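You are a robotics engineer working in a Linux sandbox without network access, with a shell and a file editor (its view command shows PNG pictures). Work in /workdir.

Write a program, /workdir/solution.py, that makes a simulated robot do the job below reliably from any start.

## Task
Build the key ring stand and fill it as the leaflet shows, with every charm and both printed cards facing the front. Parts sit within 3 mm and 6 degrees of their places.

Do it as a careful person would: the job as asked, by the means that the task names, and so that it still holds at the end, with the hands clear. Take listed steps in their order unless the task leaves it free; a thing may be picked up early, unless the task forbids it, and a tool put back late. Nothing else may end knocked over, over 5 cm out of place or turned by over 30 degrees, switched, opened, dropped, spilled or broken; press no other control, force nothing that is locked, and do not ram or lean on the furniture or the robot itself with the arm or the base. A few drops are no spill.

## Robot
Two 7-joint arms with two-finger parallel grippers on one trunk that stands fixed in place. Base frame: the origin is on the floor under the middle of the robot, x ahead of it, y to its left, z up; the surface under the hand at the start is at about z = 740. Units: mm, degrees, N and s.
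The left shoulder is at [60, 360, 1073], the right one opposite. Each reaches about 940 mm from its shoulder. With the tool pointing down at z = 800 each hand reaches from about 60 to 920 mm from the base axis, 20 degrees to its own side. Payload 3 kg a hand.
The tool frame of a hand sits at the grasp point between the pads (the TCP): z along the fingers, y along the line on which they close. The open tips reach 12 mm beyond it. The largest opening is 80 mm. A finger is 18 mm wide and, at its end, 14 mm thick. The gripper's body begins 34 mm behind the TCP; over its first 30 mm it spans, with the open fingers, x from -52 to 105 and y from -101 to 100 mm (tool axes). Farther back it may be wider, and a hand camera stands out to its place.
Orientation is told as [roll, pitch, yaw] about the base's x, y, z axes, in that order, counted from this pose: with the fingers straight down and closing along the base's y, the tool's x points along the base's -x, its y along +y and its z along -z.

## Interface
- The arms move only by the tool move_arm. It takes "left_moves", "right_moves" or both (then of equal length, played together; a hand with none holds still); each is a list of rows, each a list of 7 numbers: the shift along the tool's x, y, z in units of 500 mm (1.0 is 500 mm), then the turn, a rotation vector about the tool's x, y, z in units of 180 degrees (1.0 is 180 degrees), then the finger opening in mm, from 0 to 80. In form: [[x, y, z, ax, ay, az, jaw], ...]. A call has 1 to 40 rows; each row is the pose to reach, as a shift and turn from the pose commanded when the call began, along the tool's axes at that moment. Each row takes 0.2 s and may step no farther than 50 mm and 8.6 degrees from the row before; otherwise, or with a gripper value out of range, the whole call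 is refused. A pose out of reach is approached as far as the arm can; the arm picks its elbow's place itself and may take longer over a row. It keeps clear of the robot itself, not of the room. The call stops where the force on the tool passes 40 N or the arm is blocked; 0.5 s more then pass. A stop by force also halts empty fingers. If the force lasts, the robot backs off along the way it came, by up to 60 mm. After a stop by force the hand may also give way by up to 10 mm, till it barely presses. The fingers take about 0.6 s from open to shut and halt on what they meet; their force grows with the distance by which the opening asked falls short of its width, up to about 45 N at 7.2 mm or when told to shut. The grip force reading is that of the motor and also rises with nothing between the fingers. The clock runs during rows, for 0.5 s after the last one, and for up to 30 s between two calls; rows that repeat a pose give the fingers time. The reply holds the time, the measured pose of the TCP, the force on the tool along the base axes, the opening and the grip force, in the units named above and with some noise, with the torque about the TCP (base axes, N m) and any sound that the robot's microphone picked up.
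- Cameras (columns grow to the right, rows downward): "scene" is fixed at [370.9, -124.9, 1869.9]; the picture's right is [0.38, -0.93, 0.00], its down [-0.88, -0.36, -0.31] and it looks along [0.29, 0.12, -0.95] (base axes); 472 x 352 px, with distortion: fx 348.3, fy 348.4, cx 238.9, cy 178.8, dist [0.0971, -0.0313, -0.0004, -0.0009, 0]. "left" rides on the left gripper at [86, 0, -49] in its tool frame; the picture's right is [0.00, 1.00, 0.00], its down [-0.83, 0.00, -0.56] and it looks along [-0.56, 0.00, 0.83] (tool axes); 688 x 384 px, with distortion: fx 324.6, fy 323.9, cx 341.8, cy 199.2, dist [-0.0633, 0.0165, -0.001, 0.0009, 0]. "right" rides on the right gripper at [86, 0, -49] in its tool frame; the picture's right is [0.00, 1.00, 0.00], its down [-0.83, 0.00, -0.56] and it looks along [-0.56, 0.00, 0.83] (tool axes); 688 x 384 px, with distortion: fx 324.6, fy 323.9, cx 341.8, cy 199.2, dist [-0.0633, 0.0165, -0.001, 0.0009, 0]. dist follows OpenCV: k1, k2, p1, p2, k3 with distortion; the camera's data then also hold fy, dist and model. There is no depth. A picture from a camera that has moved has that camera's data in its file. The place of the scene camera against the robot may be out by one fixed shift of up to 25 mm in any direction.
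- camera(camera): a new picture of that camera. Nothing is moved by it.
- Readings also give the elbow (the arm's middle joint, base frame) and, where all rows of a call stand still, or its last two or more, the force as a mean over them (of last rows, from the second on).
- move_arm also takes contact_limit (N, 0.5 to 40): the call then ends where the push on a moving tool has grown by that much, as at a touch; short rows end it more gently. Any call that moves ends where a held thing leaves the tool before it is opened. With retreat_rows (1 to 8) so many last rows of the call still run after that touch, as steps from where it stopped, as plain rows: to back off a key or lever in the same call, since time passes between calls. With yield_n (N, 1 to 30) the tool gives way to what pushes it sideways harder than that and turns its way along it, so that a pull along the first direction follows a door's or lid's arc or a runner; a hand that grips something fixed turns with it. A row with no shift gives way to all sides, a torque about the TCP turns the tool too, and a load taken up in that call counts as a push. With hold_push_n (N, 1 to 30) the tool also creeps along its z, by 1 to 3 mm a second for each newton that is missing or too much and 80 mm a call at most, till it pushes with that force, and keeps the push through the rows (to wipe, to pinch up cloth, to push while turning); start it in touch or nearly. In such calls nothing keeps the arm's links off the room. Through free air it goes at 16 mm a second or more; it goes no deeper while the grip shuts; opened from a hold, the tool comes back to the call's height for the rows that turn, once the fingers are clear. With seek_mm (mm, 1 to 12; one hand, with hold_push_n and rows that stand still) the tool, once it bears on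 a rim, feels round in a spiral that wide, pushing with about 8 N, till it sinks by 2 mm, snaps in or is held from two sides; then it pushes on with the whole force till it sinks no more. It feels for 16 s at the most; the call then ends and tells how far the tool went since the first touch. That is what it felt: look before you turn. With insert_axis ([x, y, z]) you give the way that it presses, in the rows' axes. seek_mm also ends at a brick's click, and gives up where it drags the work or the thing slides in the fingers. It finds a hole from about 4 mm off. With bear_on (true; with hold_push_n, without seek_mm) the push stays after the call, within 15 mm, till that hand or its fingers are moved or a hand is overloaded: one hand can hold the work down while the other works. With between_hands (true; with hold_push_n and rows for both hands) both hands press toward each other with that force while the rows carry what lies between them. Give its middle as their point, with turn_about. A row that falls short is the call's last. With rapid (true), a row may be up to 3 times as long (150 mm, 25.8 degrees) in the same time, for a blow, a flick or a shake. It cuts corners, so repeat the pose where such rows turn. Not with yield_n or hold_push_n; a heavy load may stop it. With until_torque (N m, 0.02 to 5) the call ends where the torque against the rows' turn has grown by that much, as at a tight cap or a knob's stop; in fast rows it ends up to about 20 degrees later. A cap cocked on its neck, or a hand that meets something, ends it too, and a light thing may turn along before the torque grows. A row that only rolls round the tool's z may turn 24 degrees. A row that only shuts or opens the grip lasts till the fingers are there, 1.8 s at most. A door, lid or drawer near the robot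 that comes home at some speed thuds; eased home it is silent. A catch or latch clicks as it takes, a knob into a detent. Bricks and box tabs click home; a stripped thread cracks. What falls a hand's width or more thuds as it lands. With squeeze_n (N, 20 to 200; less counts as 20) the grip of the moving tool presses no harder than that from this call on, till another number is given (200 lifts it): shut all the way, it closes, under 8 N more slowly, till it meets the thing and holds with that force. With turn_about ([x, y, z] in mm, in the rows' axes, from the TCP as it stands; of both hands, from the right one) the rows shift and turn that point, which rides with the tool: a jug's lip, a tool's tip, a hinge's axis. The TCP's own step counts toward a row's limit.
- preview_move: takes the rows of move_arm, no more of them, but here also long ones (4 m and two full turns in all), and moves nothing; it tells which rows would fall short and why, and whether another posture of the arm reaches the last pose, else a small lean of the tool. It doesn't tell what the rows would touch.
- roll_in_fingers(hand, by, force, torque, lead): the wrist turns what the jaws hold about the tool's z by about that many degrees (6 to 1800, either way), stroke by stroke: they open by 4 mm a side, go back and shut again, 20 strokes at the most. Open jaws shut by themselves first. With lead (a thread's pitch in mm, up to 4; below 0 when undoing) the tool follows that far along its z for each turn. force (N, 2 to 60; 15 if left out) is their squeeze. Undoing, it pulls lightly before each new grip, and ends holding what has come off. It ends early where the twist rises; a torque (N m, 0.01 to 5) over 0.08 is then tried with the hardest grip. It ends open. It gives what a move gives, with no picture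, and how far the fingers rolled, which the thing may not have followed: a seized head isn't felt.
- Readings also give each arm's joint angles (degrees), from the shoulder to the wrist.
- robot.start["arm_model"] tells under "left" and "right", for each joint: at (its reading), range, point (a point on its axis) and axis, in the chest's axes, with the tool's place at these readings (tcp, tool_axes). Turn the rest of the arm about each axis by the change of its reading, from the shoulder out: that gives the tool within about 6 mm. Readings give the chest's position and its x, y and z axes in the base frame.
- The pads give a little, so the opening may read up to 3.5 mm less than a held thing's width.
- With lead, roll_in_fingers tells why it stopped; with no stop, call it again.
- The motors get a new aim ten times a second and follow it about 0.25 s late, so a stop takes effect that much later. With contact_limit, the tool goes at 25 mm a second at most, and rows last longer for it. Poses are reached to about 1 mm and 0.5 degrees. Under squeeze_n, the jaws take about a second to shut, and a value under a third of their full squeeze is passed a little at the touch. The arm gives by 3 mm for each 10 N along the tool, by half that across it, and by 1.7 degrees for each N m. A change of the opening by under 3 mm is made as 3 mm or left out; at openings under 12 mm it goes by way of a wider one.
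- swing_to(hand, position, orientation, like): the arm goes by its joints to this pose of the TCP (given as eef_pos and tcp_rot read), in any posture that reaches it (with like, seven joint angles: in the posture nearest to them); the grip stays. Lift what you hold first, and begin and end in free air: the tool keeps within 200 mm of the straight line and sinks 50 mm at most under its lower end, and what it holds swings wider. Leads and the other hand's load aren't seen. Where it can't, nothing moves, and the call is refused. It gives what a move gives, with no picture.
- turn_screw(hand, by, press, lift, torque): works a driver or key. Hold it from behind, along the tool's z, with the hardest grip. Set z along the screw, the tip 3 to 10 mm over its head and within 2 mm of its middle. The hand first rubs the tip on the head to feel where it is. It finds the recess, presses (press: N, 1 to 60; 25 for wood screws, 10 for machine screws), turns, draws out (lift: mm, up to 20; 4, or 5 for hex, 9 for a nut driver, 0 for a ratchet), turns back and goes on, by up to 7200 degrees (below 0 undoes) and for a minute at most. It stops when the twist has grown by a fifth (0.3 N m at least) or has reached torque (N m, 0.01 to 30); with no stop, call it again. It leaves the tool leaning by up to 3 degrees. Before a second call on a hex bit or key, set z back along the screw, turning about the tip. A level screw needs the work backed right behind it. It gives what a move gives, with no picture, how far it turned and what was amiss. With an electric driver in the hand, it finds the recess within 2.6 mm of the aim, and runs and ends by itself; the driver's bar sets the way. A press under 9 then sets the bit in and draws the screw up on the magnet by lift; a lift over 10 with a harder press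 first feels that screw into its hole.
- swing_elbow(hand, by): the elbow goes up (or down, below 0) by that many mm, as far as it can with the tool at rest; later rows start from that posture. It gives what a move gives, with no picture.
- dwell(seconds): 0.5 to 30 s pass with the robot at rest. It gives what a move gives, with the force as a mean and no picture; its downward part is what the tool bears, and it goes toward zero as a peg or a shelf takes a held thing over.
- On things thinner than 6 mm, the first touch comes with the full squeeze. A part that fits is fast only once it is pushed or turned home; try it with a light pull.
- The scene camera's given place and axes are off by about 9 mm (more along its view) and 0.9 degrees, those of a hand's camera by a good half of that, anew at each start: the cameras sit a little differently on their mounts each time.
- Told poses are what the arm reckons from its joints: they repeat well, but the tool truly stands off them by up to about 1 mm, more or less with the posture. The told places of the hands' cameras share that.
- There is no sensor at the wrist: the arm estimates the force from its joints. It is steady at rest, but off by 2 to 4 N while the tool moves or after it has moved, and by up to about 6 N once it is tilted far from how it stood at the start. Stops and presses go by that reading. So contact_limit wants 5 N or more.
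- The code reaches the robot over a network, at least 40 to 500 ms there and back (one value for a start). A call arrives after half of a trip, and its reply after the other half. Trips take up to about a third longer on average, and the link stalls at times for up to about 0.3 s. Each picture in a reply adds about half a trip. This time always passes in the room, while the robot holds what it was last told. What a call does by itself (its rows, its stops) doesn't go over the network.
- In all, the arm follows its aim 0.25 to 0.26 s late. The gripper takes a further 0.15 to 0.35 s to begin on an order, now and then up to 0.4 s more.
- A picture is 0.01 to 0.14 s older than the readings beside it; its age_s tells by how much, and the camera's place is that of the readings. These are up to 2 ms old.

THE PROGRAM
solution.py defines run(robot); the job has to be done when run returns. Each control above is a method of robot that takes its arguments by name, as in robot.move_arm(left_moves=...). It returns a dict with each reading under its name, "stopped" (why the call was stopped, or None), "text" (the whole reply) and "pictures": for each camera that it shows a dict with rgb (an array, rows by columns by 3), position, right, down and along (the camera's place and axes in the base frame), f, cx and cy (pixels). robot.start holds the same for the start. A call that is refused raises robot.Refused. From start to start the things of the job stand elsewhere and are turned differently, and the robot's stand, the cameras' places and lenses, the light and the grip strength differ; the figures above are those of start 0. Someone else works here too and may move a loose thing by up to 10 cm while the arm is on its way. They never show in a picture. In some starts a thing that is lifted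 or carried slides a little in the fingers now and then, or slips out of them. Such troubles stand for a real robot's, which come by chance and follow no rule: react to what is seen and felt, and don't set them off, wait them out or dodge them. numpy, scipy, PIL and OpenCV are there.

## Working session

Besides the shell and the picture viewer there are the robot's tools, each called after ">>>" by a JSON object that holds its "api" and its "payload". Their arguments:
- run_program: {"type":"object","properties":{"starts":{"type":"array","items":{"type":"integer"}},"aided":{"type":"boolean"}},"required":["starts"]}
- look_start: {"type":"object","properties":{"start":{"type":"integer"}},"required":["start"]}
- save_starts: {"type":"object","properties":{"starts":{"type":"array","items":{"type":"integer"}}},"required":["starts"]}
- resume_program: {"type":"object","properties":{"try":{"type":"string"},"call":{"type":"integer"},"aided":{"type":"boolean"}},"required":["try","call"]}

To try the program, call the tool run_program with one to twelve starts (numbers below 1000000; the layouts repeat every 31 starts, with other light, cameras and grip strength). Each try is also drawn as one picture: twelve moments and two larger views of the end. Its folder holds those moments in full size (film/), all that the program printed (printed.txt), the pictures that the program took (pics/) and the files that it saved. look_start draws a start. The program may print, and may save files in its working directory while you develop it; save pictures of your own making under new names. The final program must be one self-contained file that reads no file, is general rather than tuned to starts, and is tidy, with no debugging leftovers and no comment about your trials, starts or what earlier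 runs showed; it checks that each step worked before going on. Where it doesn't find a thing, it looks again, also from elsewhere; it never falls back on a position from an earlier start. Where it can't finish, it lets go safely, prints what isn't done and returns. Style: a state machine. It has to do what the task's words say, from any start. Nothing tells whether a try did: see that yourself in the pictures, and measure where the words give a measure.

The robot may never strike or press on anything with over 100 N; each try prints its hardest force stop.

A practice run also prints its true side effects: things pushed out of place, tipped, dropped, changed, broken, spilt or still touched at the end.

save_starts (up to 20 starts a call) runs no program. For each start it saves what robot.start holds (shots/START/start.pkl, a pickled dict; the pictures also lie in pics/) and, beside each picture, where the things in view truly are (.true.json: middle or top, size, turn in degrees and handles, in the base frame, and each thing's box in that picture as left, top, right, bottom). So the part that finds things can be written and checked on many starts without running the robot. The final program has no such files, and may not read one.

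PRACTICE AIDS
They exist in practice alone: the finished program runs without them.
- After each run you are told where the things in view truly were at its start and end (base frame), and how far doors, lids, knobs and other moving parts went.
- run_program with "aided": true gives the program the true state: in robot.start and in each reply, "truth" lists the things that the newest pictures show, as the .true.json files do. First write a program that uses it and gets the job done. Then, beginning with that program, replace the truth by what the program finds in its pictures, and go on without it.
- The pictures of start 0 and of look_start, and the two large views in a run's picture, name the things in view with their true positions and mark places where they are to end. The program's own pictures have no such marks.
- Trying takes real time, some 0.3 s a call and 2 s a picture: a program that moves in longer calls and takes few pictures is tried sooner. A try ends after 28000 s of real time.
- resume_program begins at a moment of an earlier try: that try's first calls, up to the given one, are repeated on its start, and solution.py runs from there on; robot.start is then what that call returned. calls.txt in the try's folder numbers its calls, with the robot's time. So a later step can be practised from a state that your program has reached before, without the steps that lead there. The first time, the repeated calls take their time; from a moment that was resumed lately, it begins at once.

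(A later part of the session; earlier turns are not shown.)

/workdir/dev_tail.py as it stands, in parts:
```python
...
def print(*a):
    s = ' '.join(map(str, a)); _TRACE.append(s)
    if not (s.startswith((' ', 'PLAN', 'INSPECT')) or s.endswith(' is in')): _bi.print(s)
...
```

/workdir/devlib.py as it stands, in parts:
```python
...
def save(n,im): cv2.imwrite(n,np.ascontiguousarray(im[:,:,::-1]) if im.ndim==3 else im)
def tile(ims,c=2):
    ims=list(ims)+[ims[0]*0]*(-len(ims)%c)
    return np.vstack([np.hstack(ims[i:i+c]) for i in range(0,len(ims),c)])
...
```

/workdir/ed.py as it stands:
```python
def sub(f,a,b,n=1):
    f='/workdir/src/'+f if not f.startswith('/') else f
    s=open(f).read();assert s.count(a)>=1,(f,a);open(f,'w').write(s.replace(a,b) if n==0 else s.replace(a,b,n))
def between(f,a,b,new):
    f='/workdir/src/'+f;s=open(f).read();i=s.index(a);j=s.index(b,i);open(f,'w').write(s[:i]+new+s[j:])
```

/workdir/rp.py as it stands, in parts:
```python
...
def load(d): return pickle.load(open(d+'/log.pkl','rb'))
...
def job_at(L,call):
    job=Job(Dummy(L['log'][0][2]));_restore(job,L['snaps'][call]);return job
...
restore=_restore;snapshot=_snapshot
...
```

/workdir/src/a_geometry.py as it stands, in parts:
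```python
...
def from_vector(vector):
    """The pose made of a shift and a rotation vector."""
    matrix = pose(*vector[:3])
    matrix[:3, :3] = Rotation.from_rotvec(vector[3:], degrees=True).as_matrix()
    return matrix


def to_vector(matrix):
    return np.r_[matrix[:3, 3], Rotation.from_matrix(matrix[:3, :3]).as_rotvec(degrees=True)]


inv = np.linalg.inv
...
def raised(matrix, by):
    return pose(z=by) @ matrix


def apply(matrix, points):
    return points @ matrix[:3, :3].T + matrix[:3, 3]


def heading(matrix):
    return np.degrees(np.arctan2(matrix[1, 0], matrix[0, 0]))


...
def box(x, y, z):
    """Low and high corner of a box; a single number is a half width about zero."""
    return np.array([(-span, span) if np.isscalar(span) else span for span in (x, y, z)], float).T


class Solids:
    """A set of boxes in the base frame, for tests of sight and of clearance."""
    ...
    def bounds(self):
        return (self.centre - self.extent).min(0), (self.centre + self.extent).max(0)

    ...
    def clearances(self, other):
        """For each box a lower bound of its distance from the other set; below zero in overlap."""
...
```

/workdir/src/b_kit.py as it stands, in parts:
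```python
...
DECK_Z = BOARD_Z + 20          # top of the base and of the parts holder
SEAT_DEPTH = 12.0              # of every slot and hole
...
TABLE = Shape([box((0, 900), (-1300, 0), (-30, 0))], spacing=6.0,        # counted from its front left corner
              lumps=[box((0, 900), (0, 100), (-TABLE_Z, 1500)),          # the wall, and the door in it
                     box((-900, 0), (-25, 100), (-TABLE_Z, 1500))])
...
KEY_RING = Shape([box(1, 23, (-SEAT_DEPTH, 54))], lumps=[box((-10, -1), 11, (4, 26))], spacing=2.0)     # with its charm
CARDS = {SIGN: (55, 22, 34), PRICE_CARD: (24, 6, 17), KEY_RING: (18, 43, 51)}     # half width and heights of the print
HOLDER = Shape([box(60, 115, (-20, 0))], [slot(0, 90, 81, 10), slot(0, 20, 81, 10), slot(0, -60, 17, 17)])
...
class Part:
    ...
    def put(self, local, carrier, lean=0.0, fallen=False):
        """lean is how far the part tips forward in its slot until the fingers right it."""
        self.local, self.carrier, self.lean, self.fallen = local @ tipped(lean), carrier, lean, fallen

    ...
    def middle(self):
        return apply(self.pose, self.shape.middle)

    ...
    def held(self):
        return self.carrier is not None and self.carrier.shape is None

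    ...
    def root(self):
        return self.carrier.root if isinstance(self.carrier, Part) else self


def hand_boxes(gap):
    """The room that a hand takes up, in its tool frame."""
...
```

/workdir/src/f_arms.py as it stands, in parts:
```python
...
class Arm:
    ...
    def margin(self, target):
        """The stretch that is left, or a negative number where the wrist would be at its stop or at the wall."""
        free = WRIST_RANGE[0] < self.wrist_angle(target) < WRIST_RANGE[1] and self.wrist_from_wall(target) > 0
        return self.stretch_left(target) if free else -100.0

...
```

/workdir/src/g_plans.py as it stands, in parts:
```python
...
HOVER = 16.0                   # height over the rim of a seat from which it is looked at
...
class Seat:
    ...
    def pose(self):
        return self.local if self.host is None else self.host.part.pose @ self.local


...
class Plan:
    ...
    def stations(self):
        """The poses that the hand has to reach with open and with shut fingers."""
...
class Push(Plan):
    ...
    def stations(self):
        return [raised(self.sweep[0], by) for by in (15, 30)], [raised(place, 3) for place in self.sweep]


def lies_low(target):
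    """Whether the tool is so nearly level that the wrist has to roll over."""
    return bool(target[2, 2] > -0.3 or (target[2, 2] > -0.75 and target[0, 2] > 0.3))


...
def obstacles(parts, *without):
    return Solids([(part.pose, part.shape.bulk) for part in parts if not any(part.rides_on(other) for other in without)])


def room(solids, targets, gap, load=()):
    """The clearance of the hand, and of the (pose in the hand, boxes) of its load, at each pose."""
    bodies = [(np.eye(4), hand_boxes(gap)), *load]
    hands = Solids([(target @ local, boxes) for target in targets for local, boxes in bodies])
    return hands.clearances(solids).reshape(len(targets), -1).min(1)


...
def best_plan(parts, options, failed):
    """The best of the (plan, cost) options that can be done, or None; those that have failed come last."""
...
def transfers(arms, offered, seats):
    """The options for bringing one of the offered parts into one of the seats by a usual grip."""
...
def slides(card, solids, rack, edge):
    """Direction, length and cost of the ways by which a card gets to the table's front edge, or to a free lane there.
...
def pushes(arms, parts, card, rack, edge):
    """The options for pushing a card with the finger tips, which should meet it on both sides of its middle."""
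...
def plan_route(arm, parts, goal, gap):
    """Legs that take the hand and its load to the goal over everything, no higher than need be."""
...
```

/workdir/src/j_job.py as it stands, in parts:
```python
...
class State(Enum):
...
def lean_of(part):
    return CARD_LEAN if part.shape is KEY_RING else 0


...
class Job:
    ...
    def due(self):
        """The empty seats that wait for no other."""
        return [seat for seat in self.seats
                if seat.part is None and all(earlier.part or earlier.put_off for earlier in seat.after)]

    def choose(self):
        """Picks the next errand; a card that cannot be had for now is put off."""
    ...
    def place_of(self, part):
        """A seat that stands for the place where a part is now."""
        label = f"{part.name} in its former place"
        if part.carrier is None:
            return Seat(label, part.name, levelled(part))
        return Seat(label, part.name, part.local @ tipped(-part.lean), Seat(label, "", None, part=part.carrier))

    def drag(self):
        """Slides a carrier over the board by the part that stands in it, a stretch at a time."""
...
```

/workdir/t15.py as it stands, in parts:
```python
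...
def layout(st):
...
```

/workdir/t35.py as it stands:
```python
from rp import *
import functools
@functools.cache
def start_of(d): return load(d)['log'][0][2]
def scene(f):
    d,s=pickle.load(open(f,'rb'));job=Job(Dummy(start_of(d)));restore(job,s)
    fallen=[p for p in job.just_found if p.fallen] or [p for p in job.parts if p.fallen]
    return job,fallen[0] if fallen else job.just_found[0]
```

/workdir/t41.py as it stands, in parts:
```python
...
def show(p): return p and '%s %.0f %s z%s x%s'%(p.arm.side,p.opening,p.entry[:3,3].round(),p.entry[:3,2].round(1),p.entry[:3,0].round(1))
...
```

```bash
cd /workdir && cat > t71.py <<'E'
# why no push: best option by each limit
from t35 import *
import os,collections
from t41 import show
def top(job,card,size=700):
    im=np.full((520,900,3),255,np.uint8)
    for p in job.parts:
        if p.shape is TABLE: continue
        for b in p.shape.bulk:
            c=apply(p.pose,np.array(list(itertools.product(*b.T))))
            h=cv2.convexHull(np.c_[450-c[:,1],1000-c[:,0]].astype(np.int32));cv2.polylines(im,[h],True,(255,0,0) if p is card else (0,0,0),1)
    return im
if __name__=='__main__':
  ims=[]
  for f in sys.argv[1:]:
    job,card=scene(f)
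    if os.environ.get('A'): job.base.local=pose(job.board.pose[0,3]-72,job.base.pose[1,3]-170,DECK_Z)
    print(f,card.name,card.middle.round(),card.pose[:3,0],card.pose[:3,1],'rack',job.rack.pose[:3,3].round(),round(heading(job.rack.pose),1))
    ims.append(top(job,card))
    sol=obstacles(job.parts,card);rows=[]
    print([(round(a),round(l),float(round(c,1))) for a,l,c in slides(card,sol,job.rack,job.table.pose[0,3])])
    for plan,cost in pushes(job.arms,job.parts,card,job.rack,job.table.pose[0,3]):
        o,s=plan.stations();m=min(plan.arm.margin(t) for t in o+s)
        if m>-30:
            r=room(sol,o+s,plan.opening);rows.append((r.min(),m,r.argmin(),plan,cost))
    print(len(rows))
    for r,m,k,plan,cost in sorted(rows,key=lambda e:-min(e[0],e[1]))[:6]:
        T=sum(plan.stations(),[])[k]
        who=[(p.name,int(np.argmin(Solids([(T,hand_boxes(plan.opening))]).clearances(obstacles([p]))))) for p in job.parts if p is not card and room(obstacles([p]),[T],plan.opening)[0]<1.5]
        print('  room %.1f at %d margin %.0f'%(r,k,m),show(plan),(plan.sweep[-1]-plan.sweep[0])[:2,3].round(),who)
  save('v/p.png',np.vstack(ims))
E
A=1 python t71.py v/sc_044_start18_222.pkl v/sc_044_start21_252.pkl
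```

```text
v/sc_044_start18_222.pkl price card [741. 156. 751.] [0.06 0.09 0.99] [-0.14  0.99 -0.08] rack [719. 318. 768.] -1.0
[(0, 130, 0.9), (20, 130, 1.0), (45, 130, 1.2), (70, 130, 4.8), (90, 6, 5.4)]
124
  room -9.8 at 4 margin 50 left 0 [780. 156. 761.] z[ 0.  0. -1.] x[-0. -1.  0.] [-137.    0.] [('white', 7)]
  room -9.9 at 3 margin 82 left 0 [778. 156. 763.] z[ 0.2  0.  -1. ] x[-0.  1. -0.] [-137.    0.] [('white', 8), ('blue', 8)]
  room -10.8 at 11 margin 129 left 0 [774. 156. 766.] z[ 0.5  0.  -0.9] x[-0.  1. -0.] [-137.    0.] [('blue', 8)]
  room -10.8 at 7 margin 55 left 0 [779. 170. 761.] z[ 0.  0. -1.] x[-0.3  0.9  0. ] [-129.  -47.] [('red', 8)]
  room -10.9 at 4 margin 50 left 0 [780. 156. 761.] z[ 0.  0. -1.] x[-0.  1.  0.] [-137.    0.] [('white', 8), ('blue', 8)]
  room -11.5 at 7 margin 109 left 0 [776. 156. 765.] z[ 0.3  0.  -0.9] x[-0.  1. -0.] [-137.    0.] [('red', 8), ('yellow', 8)]
v/sc_044_start21_252.pkl price card [797. 184. 766.] [-0.54 -0.01  0.84] [ 0.   -1.   -0.01] rack [702. 270. 769.] 0.0
[(-90, 130, 9.3), (90, 47, 8.4)]
447
  room -0.5 at 2 margin 76 left 0 [794. 234. 776.] z[ 0.2  0.  -1. ] x[-1.  -0.  -0.2] [  0. -54.] [('card rack', 3)]
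  room -0.5 at 2 margin 67 left 0 [794. 234. 779.] z[ 0.2  0.2 -1. ] x[-1.  -0.  -0.2] [  0. -54.] [('card rack', 0)]
  room -0.5 at 2 margin 82 left 0 [794. 236. 779.] z[ 0.2 -0.2 -1. ] x[-1.  -0.  -0.2] [  0. -54.] [('card rack', 3)]
  room -0.6 at 2 margin 46 left 0 [795. 231. 781.] z[ 0.2  0.4 -0.9] x[-1.  -0.  -0.2] [  0. -54.] [('card rack', 0)]
  room -0.6 at 2 margin 84 left 0 [795. 226. 781.] z[ 0.2 -0.4 -0.9] x[-1.  -0.  -0.2] [  0. -54.] [('card rack', 3)]
  room -1.3 at 4 margin 74 left 0 [794. 234. 768.] z[ 0.2  0.  -1. ] x[-1.  -0.  -0.2] [  0. -54.] [('card rack', 3), ('blue', 9)]
```

View /workdir/v/p.png

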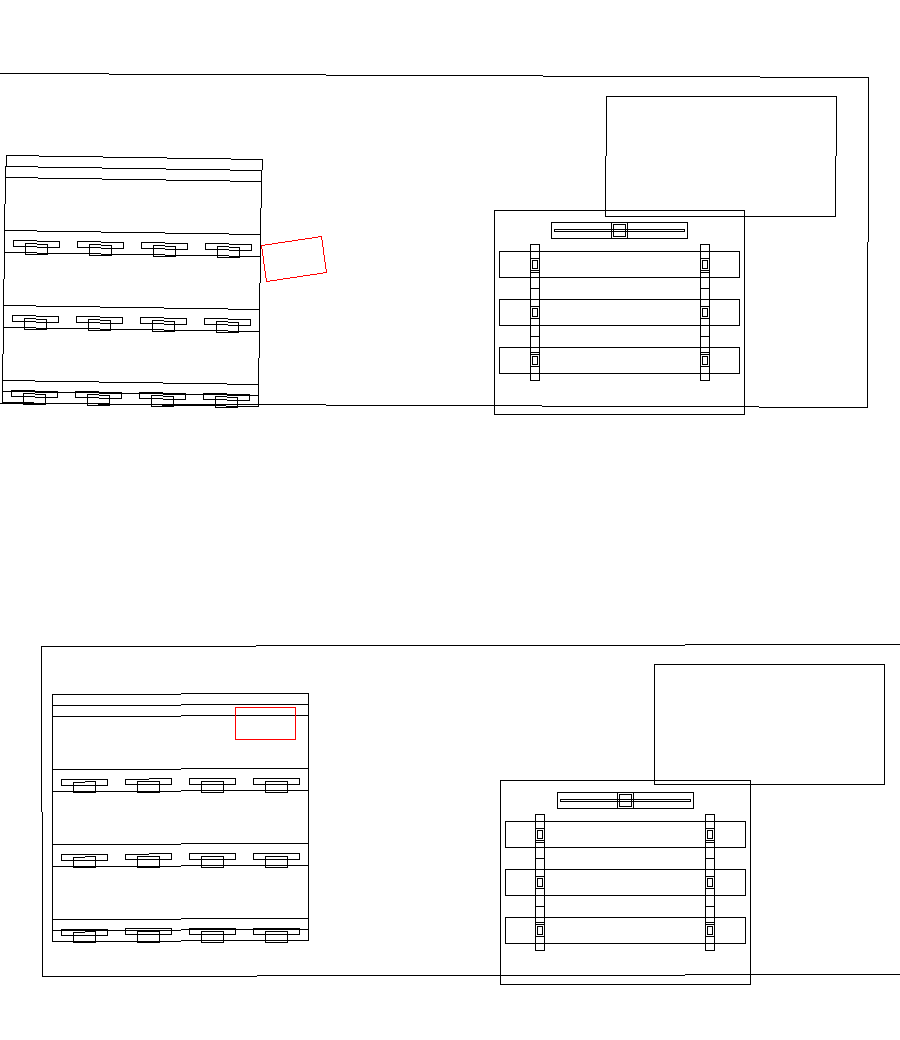

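```bash
cd /workdir && cat t15.py | head -60; ls shots | wc -l; ls v/*.pkl | wc -l; ls v/*.pkl | tr '\n' ' ' | sed 's/v\/sc_//g; s/.pkl//g; s/start//g'
```

```text
# dry run of all plans from the true layouts
from t6 import *
import os
def layout(st):
    T=truth(st);D=pickle.load(open(f'shots/{st}/start.pkl','rb'));job=Job(Replay([D]))
    dx=50 if st in(3,8,13,17,18,25) else 0;dy=50 if st in(5,13,18,24) else -50 if st in(3,8,12,19) else 0
    b=[t for t in T if 'stand base' in t['name']][0]
    job.base=job.add('base',BASE,pose(*b['centre'][:2],DECK_Z,yaw=b['yaw']+90))
    h=job.add('parts holder',HOLDER,pose(795+dx,-320+dy,DECK_Z))
    for y in(90,20): job.add('side',SIDE,pose(0,y),h)
    job.add('post',POST,pose(0,-60,yaw=90),h)
    job.rack=job.add('card rack',RACK,pose(702.5+dx,270+dy,768))
    names=['sign','price card']+[dict(b='blue',w='white',y='yellow',r='red')[c] for c in 'bwyrrywbwbry']
    for n,s,(x,y,_) in zip(names,[SIGN,PRICE_CARD]+12*[KEY_RING],RACK_SLOTS): job.add(n,s,pose(x,y,2),job.rack,CARD_LEAN if s is KEY_RING else 0)
    R=[t for t in T if 'rail' in t['name']]
    if len(R)!=3: print('rails seen',len(R))
    for t in R: job.add('rail',RAIL,pose(*t['centre'][:2],773,yaw=t['yaw']+90))
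    for k in range(len(R),3): job.add('rail',RAIL,pose(686-57*(k-len(R))+dx,-325+dy,773))
    job.table=job.add('table',TABLE,RACK_TO_TABLE@pose(*job.rack.pose[:3,3]));job.left.wall=job.table.pose[1,3]
    job.board=job.add('board',BOARD,job.rack.pose@RACK_TO_BOARD)
    job.site=building_site(job.base,job.board,job.parts,job.left)
    job.seats=leaflet(job.base);return job
if __name__=='__main__':
    for st in map(int,sys.argv[1:]):
        print(st);dry(layout(st),len(sys.argv)==2 and not os.environ.get("Q"))
36
54
024_74_0 024_74_1 024_74_2 024_74_3 024_74_4 024_74_5 024_74_6 025_0_0 025_13_0 025_16_0 025_21_0 025_28_0 025_5_0 025_9_0 026_74_207 026_74_227 026_74_239 026_74_308 026_74_355 028_109_185 028_109_91 028_110_254 038_114_409 038_117_529 038_117_583 038_117_601 038_117_621 038_117_639 044_15_193 044_15_211 044_15_776 044_18_222 044_18_2277 044_21_1327 044_21_252 044_21_292 044_21_393 044_21_736 044_9_181 044_9_614 v/scene_024_74_0 v/scene_024_74_1 v/scene_024_74_2 v/scene_024_74_3 v/scene_024_74_4 v/scene_024_74_5 v/scene_024_74_6 v/scene_025_0_0 v/scene_025_13_0 v/scene_025_16_0 v/scene_025_21_0 v/scene_025_28_0 v/scene_025_5_0 v/scene_025_9_0 
```

```bash
cd /workdir && cat > t72.py <<'E'
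from t15 import *
for st in range(31):
    j=layout(st);print(st,j.site,j.board.pose[:2,3].round(),end=' | ')
print()
import glob
from rp import load,job_at
for d in sorted(glob.glob('runs/04[13]_start*')):
    L=load(d);j=job_at(L,max(L['snaps']));h=[p for p in j.parts if p.shape is HOLDER][0]
    print(d[5:],'board',j.board.pose[:2,3].round(),'holder',(inv(j.board.pose)@h.pose)[:2,3].round(),round(heading(h.pose),1),'rack',(inv(j.board.pose)@j.rack.pose)[:2,3].round(),'base',(inv(j.board.pose)@j.base.pose)[:2,3].round(),round(heading(j.base.pose),1))
E
python t72.py
```

```text
0 [660.  -5.] [710. -30.] | 1 [695.  -5.] [710. -30.] | 2 [685.  -5.] [710. -30.] | 3 [670. -50.] [760. -80.] | 4 [660.  -5.] [710. -30.] | 5 [670.   0.] [710.  20.] | 6 [660.  -5.] [710. -30.] | 7 [660.  -5.] [710. -30.] | 8 [670. -50.] [760. -80.] | 9 [660.  -5.] [710. -30.] | 10 [660.   5.] [710. -30.] | 11 [660.  -5.] [710. -30.] | 12 [660. -55.] [710. -80.] | 13 [685.   0.] [760.  20.] | 14 [660.  -5.] [710. -30.] | 15 [660.  -5.] [710. -30.] | 16 [710.   0.] [710. -30.] | 17 [715.   5.] [760. -30.] | 18 [685.   0.] [760.  20.] | 19 [660. -55.] [710. -80.] | 20 [660.  -5.] [710. -30.] | 21 [660.  -5.] [710. -30.] | 22 [660.  -5.] [710. -30.] | 23 [660.  -5.] [710. -30.] | 24 [660.   0.] [710.  20.] | 25 [685.  -5.] [760. -30.] | 26 [660.  -5.] [710. -30.] | 27 [660.  -5.] [710. -30.] | 28 [660.  -5.] [710. -30.] | 29 [660.   5.] [710. -30.] | 30 [660.  -5.] [710. -30.] | 
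041_start118 board [759. -29.] holder [  86. -289.] -0.4 rack [-42. 299.] base [-66.  22.] 0.7
041_start120 board [710. -31.] holder [  84. -290.] -0.0 rack [ -8. 299.] base [-45.  24.] -2.1
041_start121 board [710. -24.] holder [  85. -292.] -0.3 rack [ -7. 299.] base [-41.  23.] -3.0
041_start122 board [709. -30.] holder [  86. -291.] 0.1 rack [ -9. 299.] base [-17.  24.] -1.0
041_start123 board [709. -29.] holder [  86. -290.] -0.0 rack [ -8. 299.] base [-44.  24.] -3.0
041_start140 board [711. -32.] holder [  85. -289.] -0.2 rack [ -9. 301.] base [-2. 28.] -1.9
043_start155 board [710. -29.] holder [  85. -290.] 0.0 rack [ -8. 299.] base [-47.  21.] -0.6
043_start156 board [710. -30.] holder [  86. -291.] 0.1 rack [ -9. 300.] base [-4. 22.] -2.5
043_start157 board [711. -29.] holder [  84. -291.] -0.0 rack [ -8. 298.] base [-20.  24.] -2.0
043_start158 board [760. -82.] holder [  84. -288.] 0.1 rack [-42. 301.] base [-88.  31.] -0.5
043_start159 board [710. -29.] holder [  85. -292.] 0.0 rack [ -8. 299.] base [-50.  22.] 0.4
043_start160 board [710.  21.] holder [  85. -291.] 0.0 rack [ -8. 299.] base [-46. -21.] -3.6
043_start161 board [709. -31.] holder [  86. -290.] -0.2 rack [ -6. 300.] base [-43.  23.] -2.1
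043_start163 board [760. -80.] holder [  86. -289.] 0.0 rack [-42. 298.] base [-85.  27.] -2.4
```

```bash
cd /workdir && which gcc g++ cc clang tcc rustc; python -c "
import importlib
for m in 'numba cffi Cython torch jax'.split():
    try: importlib.import_module(m);print(m,'yes')
    except Exception as e: print(m,'no')"; cat t6.py | head -70
```

```text
numba no
cffi no
Cython no
torch no
jax no
# dry run of survey (logged pictures) and of all plans, with perfect execution
from devlib import *
import devlib
class Replay:
    Refused=KeyError
    def __init__(s,log): s.start=log[0];s.log=log[1:]
    def camera(s,camera): return s.log.pop(0)
    def move_arm(s,**k): r=dict(s.start);r['left_finger_gap']=r['right_finger_gap']=12;return r
def _look(arm):
    d=arm.robot.camera(camera=arm.side)['pictures'][arm.side]
    arm.pose=told_pose(d)@inv(pose(86,0,-49,-34.22,0,90));return Picture(d,arm)
Arm.look=_look
def dry(job,verbose=True):
    worst=[]
    for arm in job.arms: arm.aim=arm.pose=arm.rest;arm.gap=14
    n=0
    while True:
        t0=time.time()
        try:
            if job.choose() is not State.TAKE: break
        except Trouble as e: print('  TROUBLE',e);break
        p=job.plan;arm=p.arm;n+=1
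        def go(goal,gap):
            legs=plan_route(arm,job.parts,goal,gap);path=arm.path(*legs)
            held=[q for q in job.parts if q.rides_on(arm)];load=[(inv(arm.pose)@q.pose,q.shape.bulk) for q in held]
            r=room(obstacles(job.parts,arm),path,gap,load).min();m=min(arm.margin(x) for x in path);top=max(x[2,3] for x in path)
            arm.aim=arm.pose=goal;worst.append((r,m));return '[n%d top%.0f r%.0f m%.0f]'%(len(path),top,r,m)
        for o in job.arms:
            if o is not arm: o.aim=o.pose=o.rest
        a=go(backed_off(p.taking,30),p.opening)
        g=np.round([*p.grip.pose[:3,3],*Rotation.from_matrix((p.grip.pose@DOWNWARD)[:3,:3]).as_euler('xyz',degrees=True)[1:]])
        if p.drag:
            c=p.part.root;hold=inv(c.pose)@p.taking
            cl=Solids([(w,c.shape.boxes) for w in p.drag]).clearances(Solids([(q.pose,q.shape.bulk) for q in job.parts if not q.rides_on(c)])).min()
            c.local=p.drag[-1];arm.aim=arm.pose=backed_off(c.pose@hold,30)
            print('  drag',arm.side,c.name,g,a,len(p.drag),'to',c.pose[:2,3],round(heading(c.pose)),'clear %.0f'%cl,'%.1fs'%(time.time()-t0))
        else:
            arm.aim=arm.pose=raised(p.taking,22);p.part.put(inv(p.grip.pose),arm.grasp)
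            b=go(raised(p.seat.pose@p.grip.pose,p.seat.depth+HOVER),p.handling.thickness)
            arm.aim=arm.pose=backed_off(raised(p.seat.pose@p.grip.pose,p.seat.drop),30)
            p.part.put(p.seat.local,p.seat.host.part,CARD_LEAN if p.part.shape is KEY_RING else 0)
            if any(p.seat is d for d in job.due()): p.seat.part=p.part
            if verbose: print('  ',arm.side,p.part.name,'->',p.seat.label,g,a,b,'%.1fs'%(time.time()-t0))
        if n>40: break
    print('  ops',n,'worst room/margin',np.min(worst,0))
def explain(job,seat=None):
    seat=seat or job.due()[0]
    for part in job.offered_for(seat):
        h=HANDLING[part.shape];solids=obstacles(job.parts,part)
        for arm,turn,(grip,cost) in itertools.product(job.arms,h.turns,h.grips):
            plan=Plan(arm,part,grip,h.openings[-1],turn,seat)
            taking, seated = plan.taking, raised(seat.pose @ grip, seat.drop)
            opened = [taking, backed_off(taking, 15), backed_off(taking, 30), seated, backed_off(seated, 15)]
            closed = [raised(taking, SEAT_DEPTH + HOVER), raised(seated, seat.depth + HOVER)]
            m=np.array([arm.margin(t) for t in opened+closed]);r=np.r_[room(solids,opened,h.openings[-1]),room(solids,closed,h.thickness)]
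            g=np.round([*grip[:3,3],*Rotation.from_matrix((grip@DOWNWARD)[:3,:3]).as_euler('xyz',degrees=True)[1:]])
            if m.min()>-20 and r.min()>-19:
                print(arm.side[0],part.pose[:2,3].round(),turn,g,m.round(),r.round(1))
                k=r.argmin();T=(opened+closed)[k];gap=h.openings[-1] if k<5 else h.thickness
                for i,b in enumerate(hand_boxes(gap)):
                    for q in job.parts:
                        if q is part: continue
                        for j,c in enumerate(q.shape.bulk):
                            v=Solids([(T,[b])]).clearances(Solids([(q.pose,[c])]))[0]
                            if v<3: print('     pose',k,'handbox',i,q.name,j,q.pose[:3,3].round(),round(v,1))
if __name__=='__main__':
  for st in map(int,sys.argv[1:]):
    job=Job(Replay(pickle.load(open(f'runs/011_start{st}/log.pkl','rb'))));t0=time.time();job.survey()
    print(st,'%.1fs'%(time.time()-t0),[p.name[0] for p in job.parts if p.shape is KEY_RING],[to_vector(p.pose)[[0,1,2,5]].round(1).tolist() for p in job.parts if p.carrier is None])
    dry(job,len(sys.argv)==2)
which: no gcc in (/usr/local/sbin:/usr/local/bin:/usr/sbin:/usr/bin:/sbin:/bin)
which: no g++ in (/usr/local/sbin:/usr/local/bin:/usr/sbin:/usr/bin:/sbin:/bin)
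which: no cc in (/usr/local/sbin:/usr/local/bin:/usr/sbin:/usr/bin:/sbin:/bin)
which: no clang in (/usr/local/sbin:/usr/local/bin:/usr/sbin:/usr/bin:/sbin:/bin)
which: no tcc in (/usr/local/sbin:/usr/local/bin:/usr/sbin:/usr/bin:/sbin:/bin)
which: no rustc in (/usr/local/sbin:/usr/local/bin:/usr/sbin:/usr/bin:/sbin:/bin)
```

```bash
cd /workdir && cat > phys.py <<'E'
# my own rough rigid-body model of one card among fixed boxes (offline planner checks only)
from devlib import *
def _surface(corners,step):
    pts=[]
    ax=[np.linspace(a,b,max(2,int((b-a)/step)+1)) for a,b in corners.T]
    for k in range(3):
        i,j=[m for m in range(3) if m!=k]
        for a in corners[:,i]:
            for b in corners[:,j]:
                p=np.zeros((len(ax[k]),3));p[:,k]=ax[k];p[:,i]=a;p[:,j]=b;pts.append(p)
    return np.unique(np.vstack(pts).round(3),axis=0)
def _inside(P,centre,axes,half):
    """deepest box of each point: index of points, depth, outward normal, box"""
    l=np.einsum('pbj,bji->pbi',P[:,None]-centre,axes);d=half-np.abs(l);m=d.min(2)
    b=m.argmax(1);r=np.arange(len(P));k=np.flatnonzero(m[r,b]>0);b=b[k]
    f=d[k,b].argmin(1)
    return k,m[k,b],axes[b,:,f]*np.sign(l[k,b,f])[:,None],b
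def simulate(card,others,T,v=(0,0,0),w=(0,0,0),mover=None,seconds=0.9,mu=0.45,dt=3e-4):
    """mover(t) -> (frame, boxes, velocity)"""
    boxes=[card.shape.boxes[0]]+([box((-9,-1),9,(6,24))] if card.shape is KEY_RING else [])
    mass=np.array([.5,.5] if len(boxes)>1 else [1.]);com=mass@np.array([b.mean(0) for b in boxes])
    I=sum(m*(np.diag((np.ptp(b,axis=0)**2).sum()-np.ptp(b,axis=0)**2)/12+((b.mean(0)-com)**2).sum()*np.eye(3)-np.outer(b.mean(0)-com,b.mean(0)-com)) for m,b in zip(mass,boxes))
    Ii=np.linalg.inv(I);pts=np.vstack([_surface(b,s) for b,s in zip(boxes,(1.9,9))])-com
    bc=np.array([b.mean(0) for b in boxes])-com;bh=np.array([np.ptp(b,axis=0)/2 for b in boxes]);ba=np.array([np.eye(3)]*len(boxes))
    S=obstacles(others);rad=np.linalg.norm(pts,axis=1).max()
    SP=np.vstack([apply(o.pose,np.vstack([_surface(b,2.5) for b in o.shape.bulk])) for o in others if o.shape is not TABLE]+[apply(o.pose,np.c_[np.zeros(500),np.linspace(-1200,0,500),np.zeros(500)]) for o in others if o.shape is TABLE])
    x=apply(T,com);R=T[:3,:3].copy();v=np.array(v,float);w=np.array(w,float);om=0.38/dt;anch=np.zeros((len(pts),3));sanch=np.zeros((len(SP),3));calm=0
    for n in range(int(seconds/dt)):
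        if n%12==0:
            me=Solids([(np.r_[np.c_[R,x],[[0,0,0,1]]],[np.array([c-h,c+h]) for c,h in zip(bc,bh)])]);lo,hi=me.bounds();pad=2+12*dt*(np.linalg.norm(v)+rad*np.linalg.norm(w))*1.3
            nb=np.flatnonzero(((S.centre+S.extent>lo-pad)&(S.centre-S.extent<hi+pad)).all(1));C,A,H=S.centre[nb],S.axes[nb],S.half[nb];V=np.zeros((len(nb),3))
            near=np.flatnonzero(((SP>lo-pad)&(SP<hi+pad)).all(1));near=near[(np.abs((SP[near]-x)@R[:,0])<12+pad)]
            if mover:
                F,fb,fv=mover(n*dt);M=Solids([(F,fb)]);C,A,H,V=np.r_[C,M.centre],np.r_[A,M.axes],np.r_[H,M.half],np.r_[V,np.tile(fv,(len(fb),1))]
                MP=apply(F,np.vstack([_surface(b,2.5) for b in fb])) if n==0 else MP
        if mover: C=C+V*dt;MP=MP+fv*dt
        r=pts@R.T;cs=[]
        if len(C):
            k,d,nn,b=_inside(x+r,C,A,H);keep=np.zeros(len(pts),bool);keep[k]=True;anch[~keep]=0
            if len(k): cs.append((r[k],d,nn,V[b],anch,k))
        if len(near):
            k,d,nn,b=_inside((SP[near]-x)@R,bc,ba,bh);keep=np.zeros(len(near),bool);keep[k]=True;sanch[near[~keep]]=0
            if len(k): cs.append((SP[near[k]]-x,d,-nn@R.T,np.zeros((len(k),3)),sanch,near[k]))
        if mover:
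            k,d,nn,b=_inside((MP-x)@R,bc,ba,bh)
            if len(k): cs.append((MP[k]-x,d,-nn@R.T,np.tile(fv,(len(k),1)),np.zeros((len(MP),3)),k))
        f=np.array([0,0,-9810.]);tq=np.zeros(3);N=sum(len(c[1]) for c in cs)
        for rr,d,nn,vv,an,k in cs:
            u=v+rr@np.array([[0,w[2],-w[1]],[-w[2],0,w[0]],[w[1],-w[0],0]])-vv;un=(u*nn).sum(1);ut=u-un[:,None]*nn
            fn=np.maximum(om*om*d-0.8*om*un,0)/N
            a=an[k]+ut*dt;a-=(a*nn).sum(1)[:,None]*nn;ft=-(0.5*om*om*a+0.4*om*ut)/N
            s=np.minimum(1,mu*fn/(np.sqrt((ft*ft).sum(1))+1e-9))[:,None];an[k]=a*s
            g=fn[:,None]*nn+ft*s;f=f+g.sum(0);m=rr.T@g;tq=tq+[m[1,2]-m[2,1],m[2,0]-m[0,2],m[0,1]-m[1,0]]
        v=v+f*dt;w=(w+R@(Ii@(R.T@tq))*dt)*(1-1.0*dt);x=x+v*dt
        R=cv2.Rodrigues(w*dt)[0]@R
        calm=calm+1 if N and v@v<4 and w@w<0.01 else 0
        if x[2]<650 or (calm>120 and not (mover and mover(n*dt)[2].any())): break
    return np.r_[np.c_[R,x-R@com],[[0,0,0,1]]]
def pushed(card,others,plan,speed=90.):
    a,b=plan.sweep[0],plan.sweep[-1];d=(b-a)[:3,3];t1=np.linalg.norm(d)/speed;fb=hand_boxes(plan.opening)[:6];a=raised(a,0.1)
    def mover(t): return pose(*(d*min(t/t1,1)))@a,fb,d/t1*(t<t1)
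    T=simulate(card,others,card.pose,mover=mover,seconds=t1+0.3,dt=4e-4)
    return simulate(card,others,T,seconds=0.6)
E
cat > t73.py <<'E'
# make a set of simulated drop scenes
from t15 import *
from phys import *
from rp import snapshot,restore
def stages(st):
    """dry run; yields (job, path of the held card) for each card carried"""
    job=layout(st)
    for arm in job.arms: arm.aim=arm.pose=arm.rest;arm.gap=14
    while job.choose() is State.TAKE:
        p=job.plan;arm=p.arm
        if p.drag: p.part.root.local=p.drag[-1];continue
        p.part.origin=job.place_of(p.part)
        arm.aim=arm.pose=raised(p.taking,SEAT_DEPTH+HOVER);p.part.put(inv(p.grip.pose),arm.grasp)
        if p.part.shape in CARDS:
            goal=raised(p.seat.pose@p.grip.pose,p.seat.depth+HOVER)
            yield job,[arm.aim]+arm.path(*plan_route(arm,job.parts,goal,2))
        arm.aim=arm.pose=arm.rest
        p.part.put(p.seat.local,p.seat.host.part,lean_of(p.part))
        if any(p.seat is d for d in job.due()): p.seat.part=p.part
if __name__=='__main__':
    import io,contextlib
    os.makedirs('mc',exist_ok=True)
    for st in map(int,sys.argv[1:]):
        rng=np.random.default_rng(st)
        for k,(job,path) in enumerate(stages(st)):
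            card=job.plan.part;held=card.local;carrier=card.carrier
            if rng.random()>(0.8 if card.shape is not KEY_RING else 0.45): continue
            row=0. if rng.random()<0.2 else min(rng.uniform(1,8.5),len(path)-1.01);i=int(row);s=row-i
            H=path[i]@from_vector(s*to_vector(inv(path[i])@path[i+1]));v=(path[i+1]-path[i])[:3,3]*5*(row>0)
            others=[p for p in job.parts if p is not card];t=time.time()
            T=simulate(card,others,H@held@from_vector(rng.normal(0,[.3,.3,.3,4,2,1])),v+rng.normal(0,15,3),rng.normal(0,1.5,3),seconds=1.5)
            card.put(T,None,fallen=True);keep=job.plan.arm.aim
            job.plan.arm.aim=job.plan.arm.pose=job.plan.arm.rest
            pickle.dump((st,snapshot(job),job.parts.index(card)),open('mc/%02d_%02d.pkl'%(st,k),'wb'))
            print(st,k,card.name,'row %.1f/%d'%(row,len(path)),apply(inv(job.board.pose),card.middle).round(),card.pose[:3,0].round(2),'%.1fs'%(time.time()-t),flush=True)
            card.put(held,carrier)
E
sed -n 1,40p dev_tail.py; OMP_NUM_THREADS=1 python t73.py 0
```

```text
# ================= development wrapper =================
import pickle as _pickle, base64 as _b64, time as _time, traceback as _tb
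np.set_printoptions(precision=2, suppress=True, linewidth=200)
import builtins as _bi
_TRACE = []
def print(*a):
    s = ' '.join(map(str, a)); _TRACE.append(s)
    if not (s.startswith((' ', 'PLAN', 'INSPECT')) or s.endswith(' is in')): _bi.print(s)
_SHAPES = {k: v for k, v in globals().items() if isinstance(v, Shape)}
class _Logged:
    def __init__(s, robot, start):
        s.robot, s.start, s.log, s.t, s.last = robot, start, [('start', None, start)], 0, 'left'
        s.Refused = robot.Refused
    def err(s, a, r, rows):
        arm = getattr(s.job, a); T = tool(*r[a + '_eef_pos'], *r[a + '_tcp_rot']); aim = arm.aim
        if rows: aim = aim @ from_vector(np.array(rows[-1][:6]) * np.repeat([500, 180], 3))
        return np.r_[(T - aim)[:3, 3], to_vector(T @ inv(aim))[3:]].round(1)
    def __getattr__(s, name):
        def call(**k):
            r = getattr(s.robot, name)(**k); s.log.append((name, k, r)); s.t = r.get('time', s.t)
            if name != 'camera':
                side = [a for a in ('left', 'right') if a + '_moves' in k] or [k.get('hand', 'left')]
                if name == 'dwell': side = [s.last]
                s.last = side[-1]
                a = side[0]; rows = k.get(a + '_moves', [])
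                snd = [l for l in r['text'].split('\n') if 'sound' in l.lower() or 'reach' in l.lower()]
                print(f"    #{len(s.log)-1+_OFFSET} {s.t:.0f}s {name[:4]} {''.join(x[0] for x in side)} n{len(rows)}", np.array(r[a + '_eef_pos']), 'e', s.err(a, r, rows), 'F', np.array(r[a + '_wrist_force']).round(1),
                      'gap', r[a + '_finger_gap'], r[a + '_grasp_force'], r['stopped'] or '', *snd)
            else:
                print(f"    #{len(s.log)-1+_OFFSET} cam {k['camera']}")
            return r
        return call
def _snapshot(job):
    def ref(c):
        if c is None: return None
        for a in job.arms:
            if c is a.grasp: return a.side
        return job.parts.index(c)
0 0 sign row 1.3/17 [ 75. 355.  20.] [-0.  0.  1.] 0.8s
0 1 price card row 5.1/21 [ 85. 204.  17.] [-0.36  0.    0.93] 0.4s
0 3 red row 0.0/15 [-479.  386.  -96.] [ 0.47 -0.1   0.88] 0.7s
0 5 blue row 1.6/13 [-285.  176.  -99.] [ 0.29 -0.62  0.73] 0.4s
0 6 red row 0.0/15 [-396.  468.  683.] [0.38 0.57 0.72] 0.7s
0 14 blue row 6.3/11 [419. 206. 298.] [ 0.42  0.19 -0.89] 1.2s
0 17 yellow row 7.9/14 [-55. 199.  28.] [-0.  0.  1.] 0.5s
```

```bash
cd /workdir && python - <<'E'
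from ed import sub
f='/workdir/phys.py'
sub(f,"fn=np.maximum(om*om*d-0.8*om*un,0)/N","me_=1.6/(1+(rr*rr).sum(1)*Imax)/N;fn=np.maximum(om*om*np.minimum(d,1.0)-1.5*om*un,0)*me_")
sub(f,"ft=-(0.5*om*om*a+0.4*om*ut)/N","ft=-(om*om*a+1.0*om*ut)*me_[:,None]")
sub(f,"Ii=np.linalg.inv(I);","Ii=np.linalg.inv(I);Imax=np.linalg.eigvalsh(Ii).max();")
E
OMP_NUM_THREADS=1 python t73.py 0 3
```

```text
0 0 sign row 1.3/17 [ 80. 342.  20.] [-0.  0.  1.] 0.6s
0 1 price card row 5.1/21 [ 78. 151.   5.] [ 0.   -0.11  0.99] 0.9s
0 3 red row 0.0/15 [-181.  390.    0.] [-0.06  0.    1.  ] 2.8s
0 5 blue row 1.6/13 [-181.  170.    3.] [-0.4  -0.02  0.91] 0.9s
0 6 red row 0.0/15 [-82. 207.  20.] [-0.  0.  1.] 0.4s
0 14 blue row 6.3/11 [ 23. 262.  20.] [ 0.  0. -1.] 0.3s
0 17 yellow row 7.9/14 [-73. 201.  17.] [-0.2   0.    0.98] 0.3s
3 0 sign row 7.0/17 [ 39. 286.  36.] [ 0.18 -0.13 -0.97] 2.3s
3 2 white row 6.2/14 [-267.  119. -100.] [ 0.89 -0.05 -0.46] 0.4s
3 5 blue row 3.2/13 [-130.  237.   18.] [-0.25 -0.   -0.97] 0.4s
3 6 red row 2.1/22 [-136.  180.   24.] [ 0.39 -0.22  0.89] 0.4s
3 8 red row 2.3/20 [-51. 361.  17.] [ 0.19 -0.    0.98] 0.5s
3 13 blue row 6.3/13 [-130.  238.   19.] [0.17 0.   0.99] 1.6s
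3 16 blue row 0.0/8 [-103.  130.   95.] [-0.  0.  1.] 0.6s
```

```bash
cd /workdir && cat > mc.py <<'E'
# offline: planner against my rough physics, perfect perception
from t15 import *
from phys import *
from rp import snapshot,restore
import io,contextlib
def get(f):
    st,snap,k=pickle.load(open(f,'rb'));job=layout(st);restore(job,snap);card=job.parts[k]
    for arm in job.arms: arm.aim=arm.pose=arm.rest;arm.gap=14
    return job,card
def where(job,card): return '%s n%s'%(apply(inv(job.board.pose),card.middle).round().astype(int).tolist(),card.pose[:3,0].round(1).tolist())
def trial(f):
    job,card=get(f);log=[];t=time.time();start=where(job,card);res=None
    others=[p for p in job.parts if p is not card]
    for n in range(60):
        if card.middle[2]<700: res='FLOOR';break
        job.just_found=card if not isinstance(job.just_found,list) else [card]
        try:
            with contextlib.redirect_stdout(io.StringIO()) as out: s=job.choose()
        except Trouble as e: res='NONE';break
        p=job.plan
        if s is State.CHOOSE: log.append('wait');continue
        if s is State.INSPECT: res='NONE';break
        if s is State.PUSH:
            job.pushes+=1;before=card.middle;card.local=pushed(card,others,p);d=(p.sweep[-1]-p.sweep[0])[:2,3]
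            log.append('push%s>%s'%(d.round().astype(int).tolist(),(card.middle-before)[:2].round().astype(int).tolist()))
            if np.linalg.norm((card.middle-before)[:2]-d)>0.7*np.linalg.norm(d): job.failed.append(p.key)
        elif s is State.PICK_UP:
            kind='scoop' if p.sweep else 'charm' if p.grip.width>20 else 'edge' if lies_low(p.taking) else 'grip';log.append(kind)
            end=where(job,card);card.put(np.eye(4),job.left.grasp);due=[x for x in job.due() if x.wants==card.name]
            res='ok' if best_plan(job.parts,transfers(job.arms,[card],due),[]) else 'SEAT';card.put(np.eye(4),None);break
        elif p.drag:
            c=p.part.root;shift=p.drag[-1]@inv(c.pose);x,y,z=apply(inv(c.pose),card.middle);lo,hi=Solids([(np.eye(4),c.shape.boxes)]).bounds()
            if lo[0]<x<hi[0] and lo[1]<y<hi[1]: card.local=shift@card.local
            c.local=p.drag[-1];card.local=simulate(card,others,card.pose);log.append('drag %s %s %s'%(c.name[-4:],p.arm.side[0],shift[:2,3].round().astype(int).tolist()))
        else:
            p.part.put(p.seat.local,p.seat.host.part,lean_of(p.part))
            if any(p.seat is d for d in job.due()): p.seat.part=p.part
            if not log or log[-1][0]!='.': log.append('')
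            log[-1]+='.'
    print(f[3:-4],res,card.name,start,' '.join(log),'' if res in('ok','SEAT') else where(job,card),'%.0fs'%(time.time()-t),flush=True)
if __name__=='__main__':
    for f in sys.argv[1:]: trial(f)
E
export OMP_NUM_THREADS=1 OPENBLAS_NUM_THREADS=1; rm -rf mc; seq 0 2 30 | xargs -P2 -n4 python t73.py > mc_gen.txt; wc -l mc_gen.txt; ls mc/*.pkl | head -8 | xargs -P2 -n1 python mc.py
```

```text
136 mc_gen.txt
00_00 NONE sign [80, 342, 20] n[-0.0, 0.0, 1.0] wait ................. [80, 342, 20] n[-0.0, 0.0, 1.0] 32s
00_01 NONE price card [78, 151, 5] n[0.0, -0.1, 1.0] wait ................ [78, 151, 5] n[0.0, -0.1, 1.0] 37s
00_05 ok blue [-181, 170, 3] n[-0.4, -0.0, 0.9] scoop  2s
00_03 ok red [-181, 390, 0] n[-0.1, 0.0, 1.0] scoop  9s
00_14 ok blue [23, 262, 20] n[0.0, 0.0, -1.0] charm  0s
00_17 NONE yellow [-73, 201, 17] n[-0.2, 0.0, 1.0] wait [-73, 201, 17] n[-0.2, 0.0, 1.0] 13s
00_06 SEAT red [-82, 207, 20] n[-0.0, 0.0, 1.0] ........ wait .. push[0, 137]>[6, 128] push[0, 104]>[-2, 105] grip  35s
02_00 ok sign [74, 280, 25] n[-0.2, -0.0, 1.0] push[0, -120]>[33, -107] wait ............... scoop  44s
```

```bash
cd /workdir && export OMP_NUM_THREADS=1 OPENBLAS_NUM_THREADS=1; cat devlib.py | head -12; ls mc/*.pkl | head -70 | timeout 570 xargs -P2 -n1 python mc.py > mc0.txt; sort mc0.txt | grep -v " ok " | cut -c1-200; grep -c " ok " mc0.txt
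```

```text
import pickle,glob,json,time,sys,re
import numpy as np,cv2
np.set_printoptions(precision=2,suppress=True,linewidth=170)
for _f in sorted(glob.glob('/workdir/src/[a-y]_*.py')): exec(compile(open(_f).read(),_f,'exec'))
class FakeArm:
    def __init__(s,side,st,gap=12):
        s.side=side;s.calibration=np.eye(4);s.gap=gap
        s.mount=inv(tool(*st[side+'_eef_pos'],*st[side+'_tcp_rot']))@told_pose(st['pictures'][side])
def loadlog(path,skip=0):
    log=pickle.load(open(path,'rb'));A={s:FakeArm(s,log[0]) for s in('left','right')}
    return [Picture(r['pictures'][s],A[s]) for r in log[skip:] for s in A if s in r.get('pictures',{})],A
def overlay(p,parts,s=2,only=None,crop=None):
00_00 NONE sign [80, 342, 20] n[-0.0, 0.0, 1.0] wait ................. [80, 342, 20] n[-0.0, 0.0, 1.0] 29s
00_01 NONE price card [78, 151, 5] n[0.0, -0.1, 1.0] wait ................ [78, 151, 5] n[0.0, -0.1, 1.0] 26s
00_06 SEAT red [-82, 207, 20] n[-0.0, 0.0, 1.0] ........ wait .. push[0, 137]>[6, 128] push[0, 104]>[-2, 105] grip  37s
00_17 NONE yellow [-73, 201, 17] n[-0.2, 0.0, 1.0] wait [-73, 201, 17] n[-0.2, 0.0, 1.0] 12s
02_01 NONE price card [48, 176, 20] n[0.4, 0.1, 0.9] wait ................. [48, 176, 20] n[0.4, 0.1, 0.9] 39s
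04_01 NONE price card [72, 219, 7] n[-0.0, 0.0, 1.0] push[0, 137]>[4, 130] push[0, 91]>[-1, 88] push[0, 45]>[0, 40] push[-137, 0]>[-132, 0] push[-137, 0]>[-132, 0] push[-11, 0]>[-6, 0] wait ..........
04_11 NONE white [-34, 159, 27] n[0.3, 0.3, 0.9] ...... wait [-34, 159, 27] n[0.3, 0.3, 0.9] 13s
06_01 SEAT price card [111, 210, 20] n[-0.0, -0.0, -1.0] push[0, 137]>[-1, 128] push[-47, 129]>[-39, 115] push[0, 33]>[1, 12] push[-137, 0]>[-127, 5] wait ................ push[-137, 0]>[-132, -1] pus
06_02 NONE white [-82, 188, 7] n[0.0, 0.0, -1.0] ............... wait [-82, 188, 7] n[0.0, 0.0, -1.0] 19s
08_00 NONE sign [130, 363, 1] n[-0.0, -0.0, -1.0] wait .................. [130, 363, 1] n[-0.0, -0.0, -1.0] 39s
08_01 NONE price card [31, 193, 8] n[-0.0, -0.0, 1.0] push[0, -33]>[1, -28] wait ................. [33, 165, 7] n[0.0, -0.2, 1.0] 45s
08_06 NONE red [-97, 166, 26] n[-0.3, 0.3, 0.9] ........ wait ... [-97, 166, 26] n[-0.3, 0.3, 0.9] 28s
31
```

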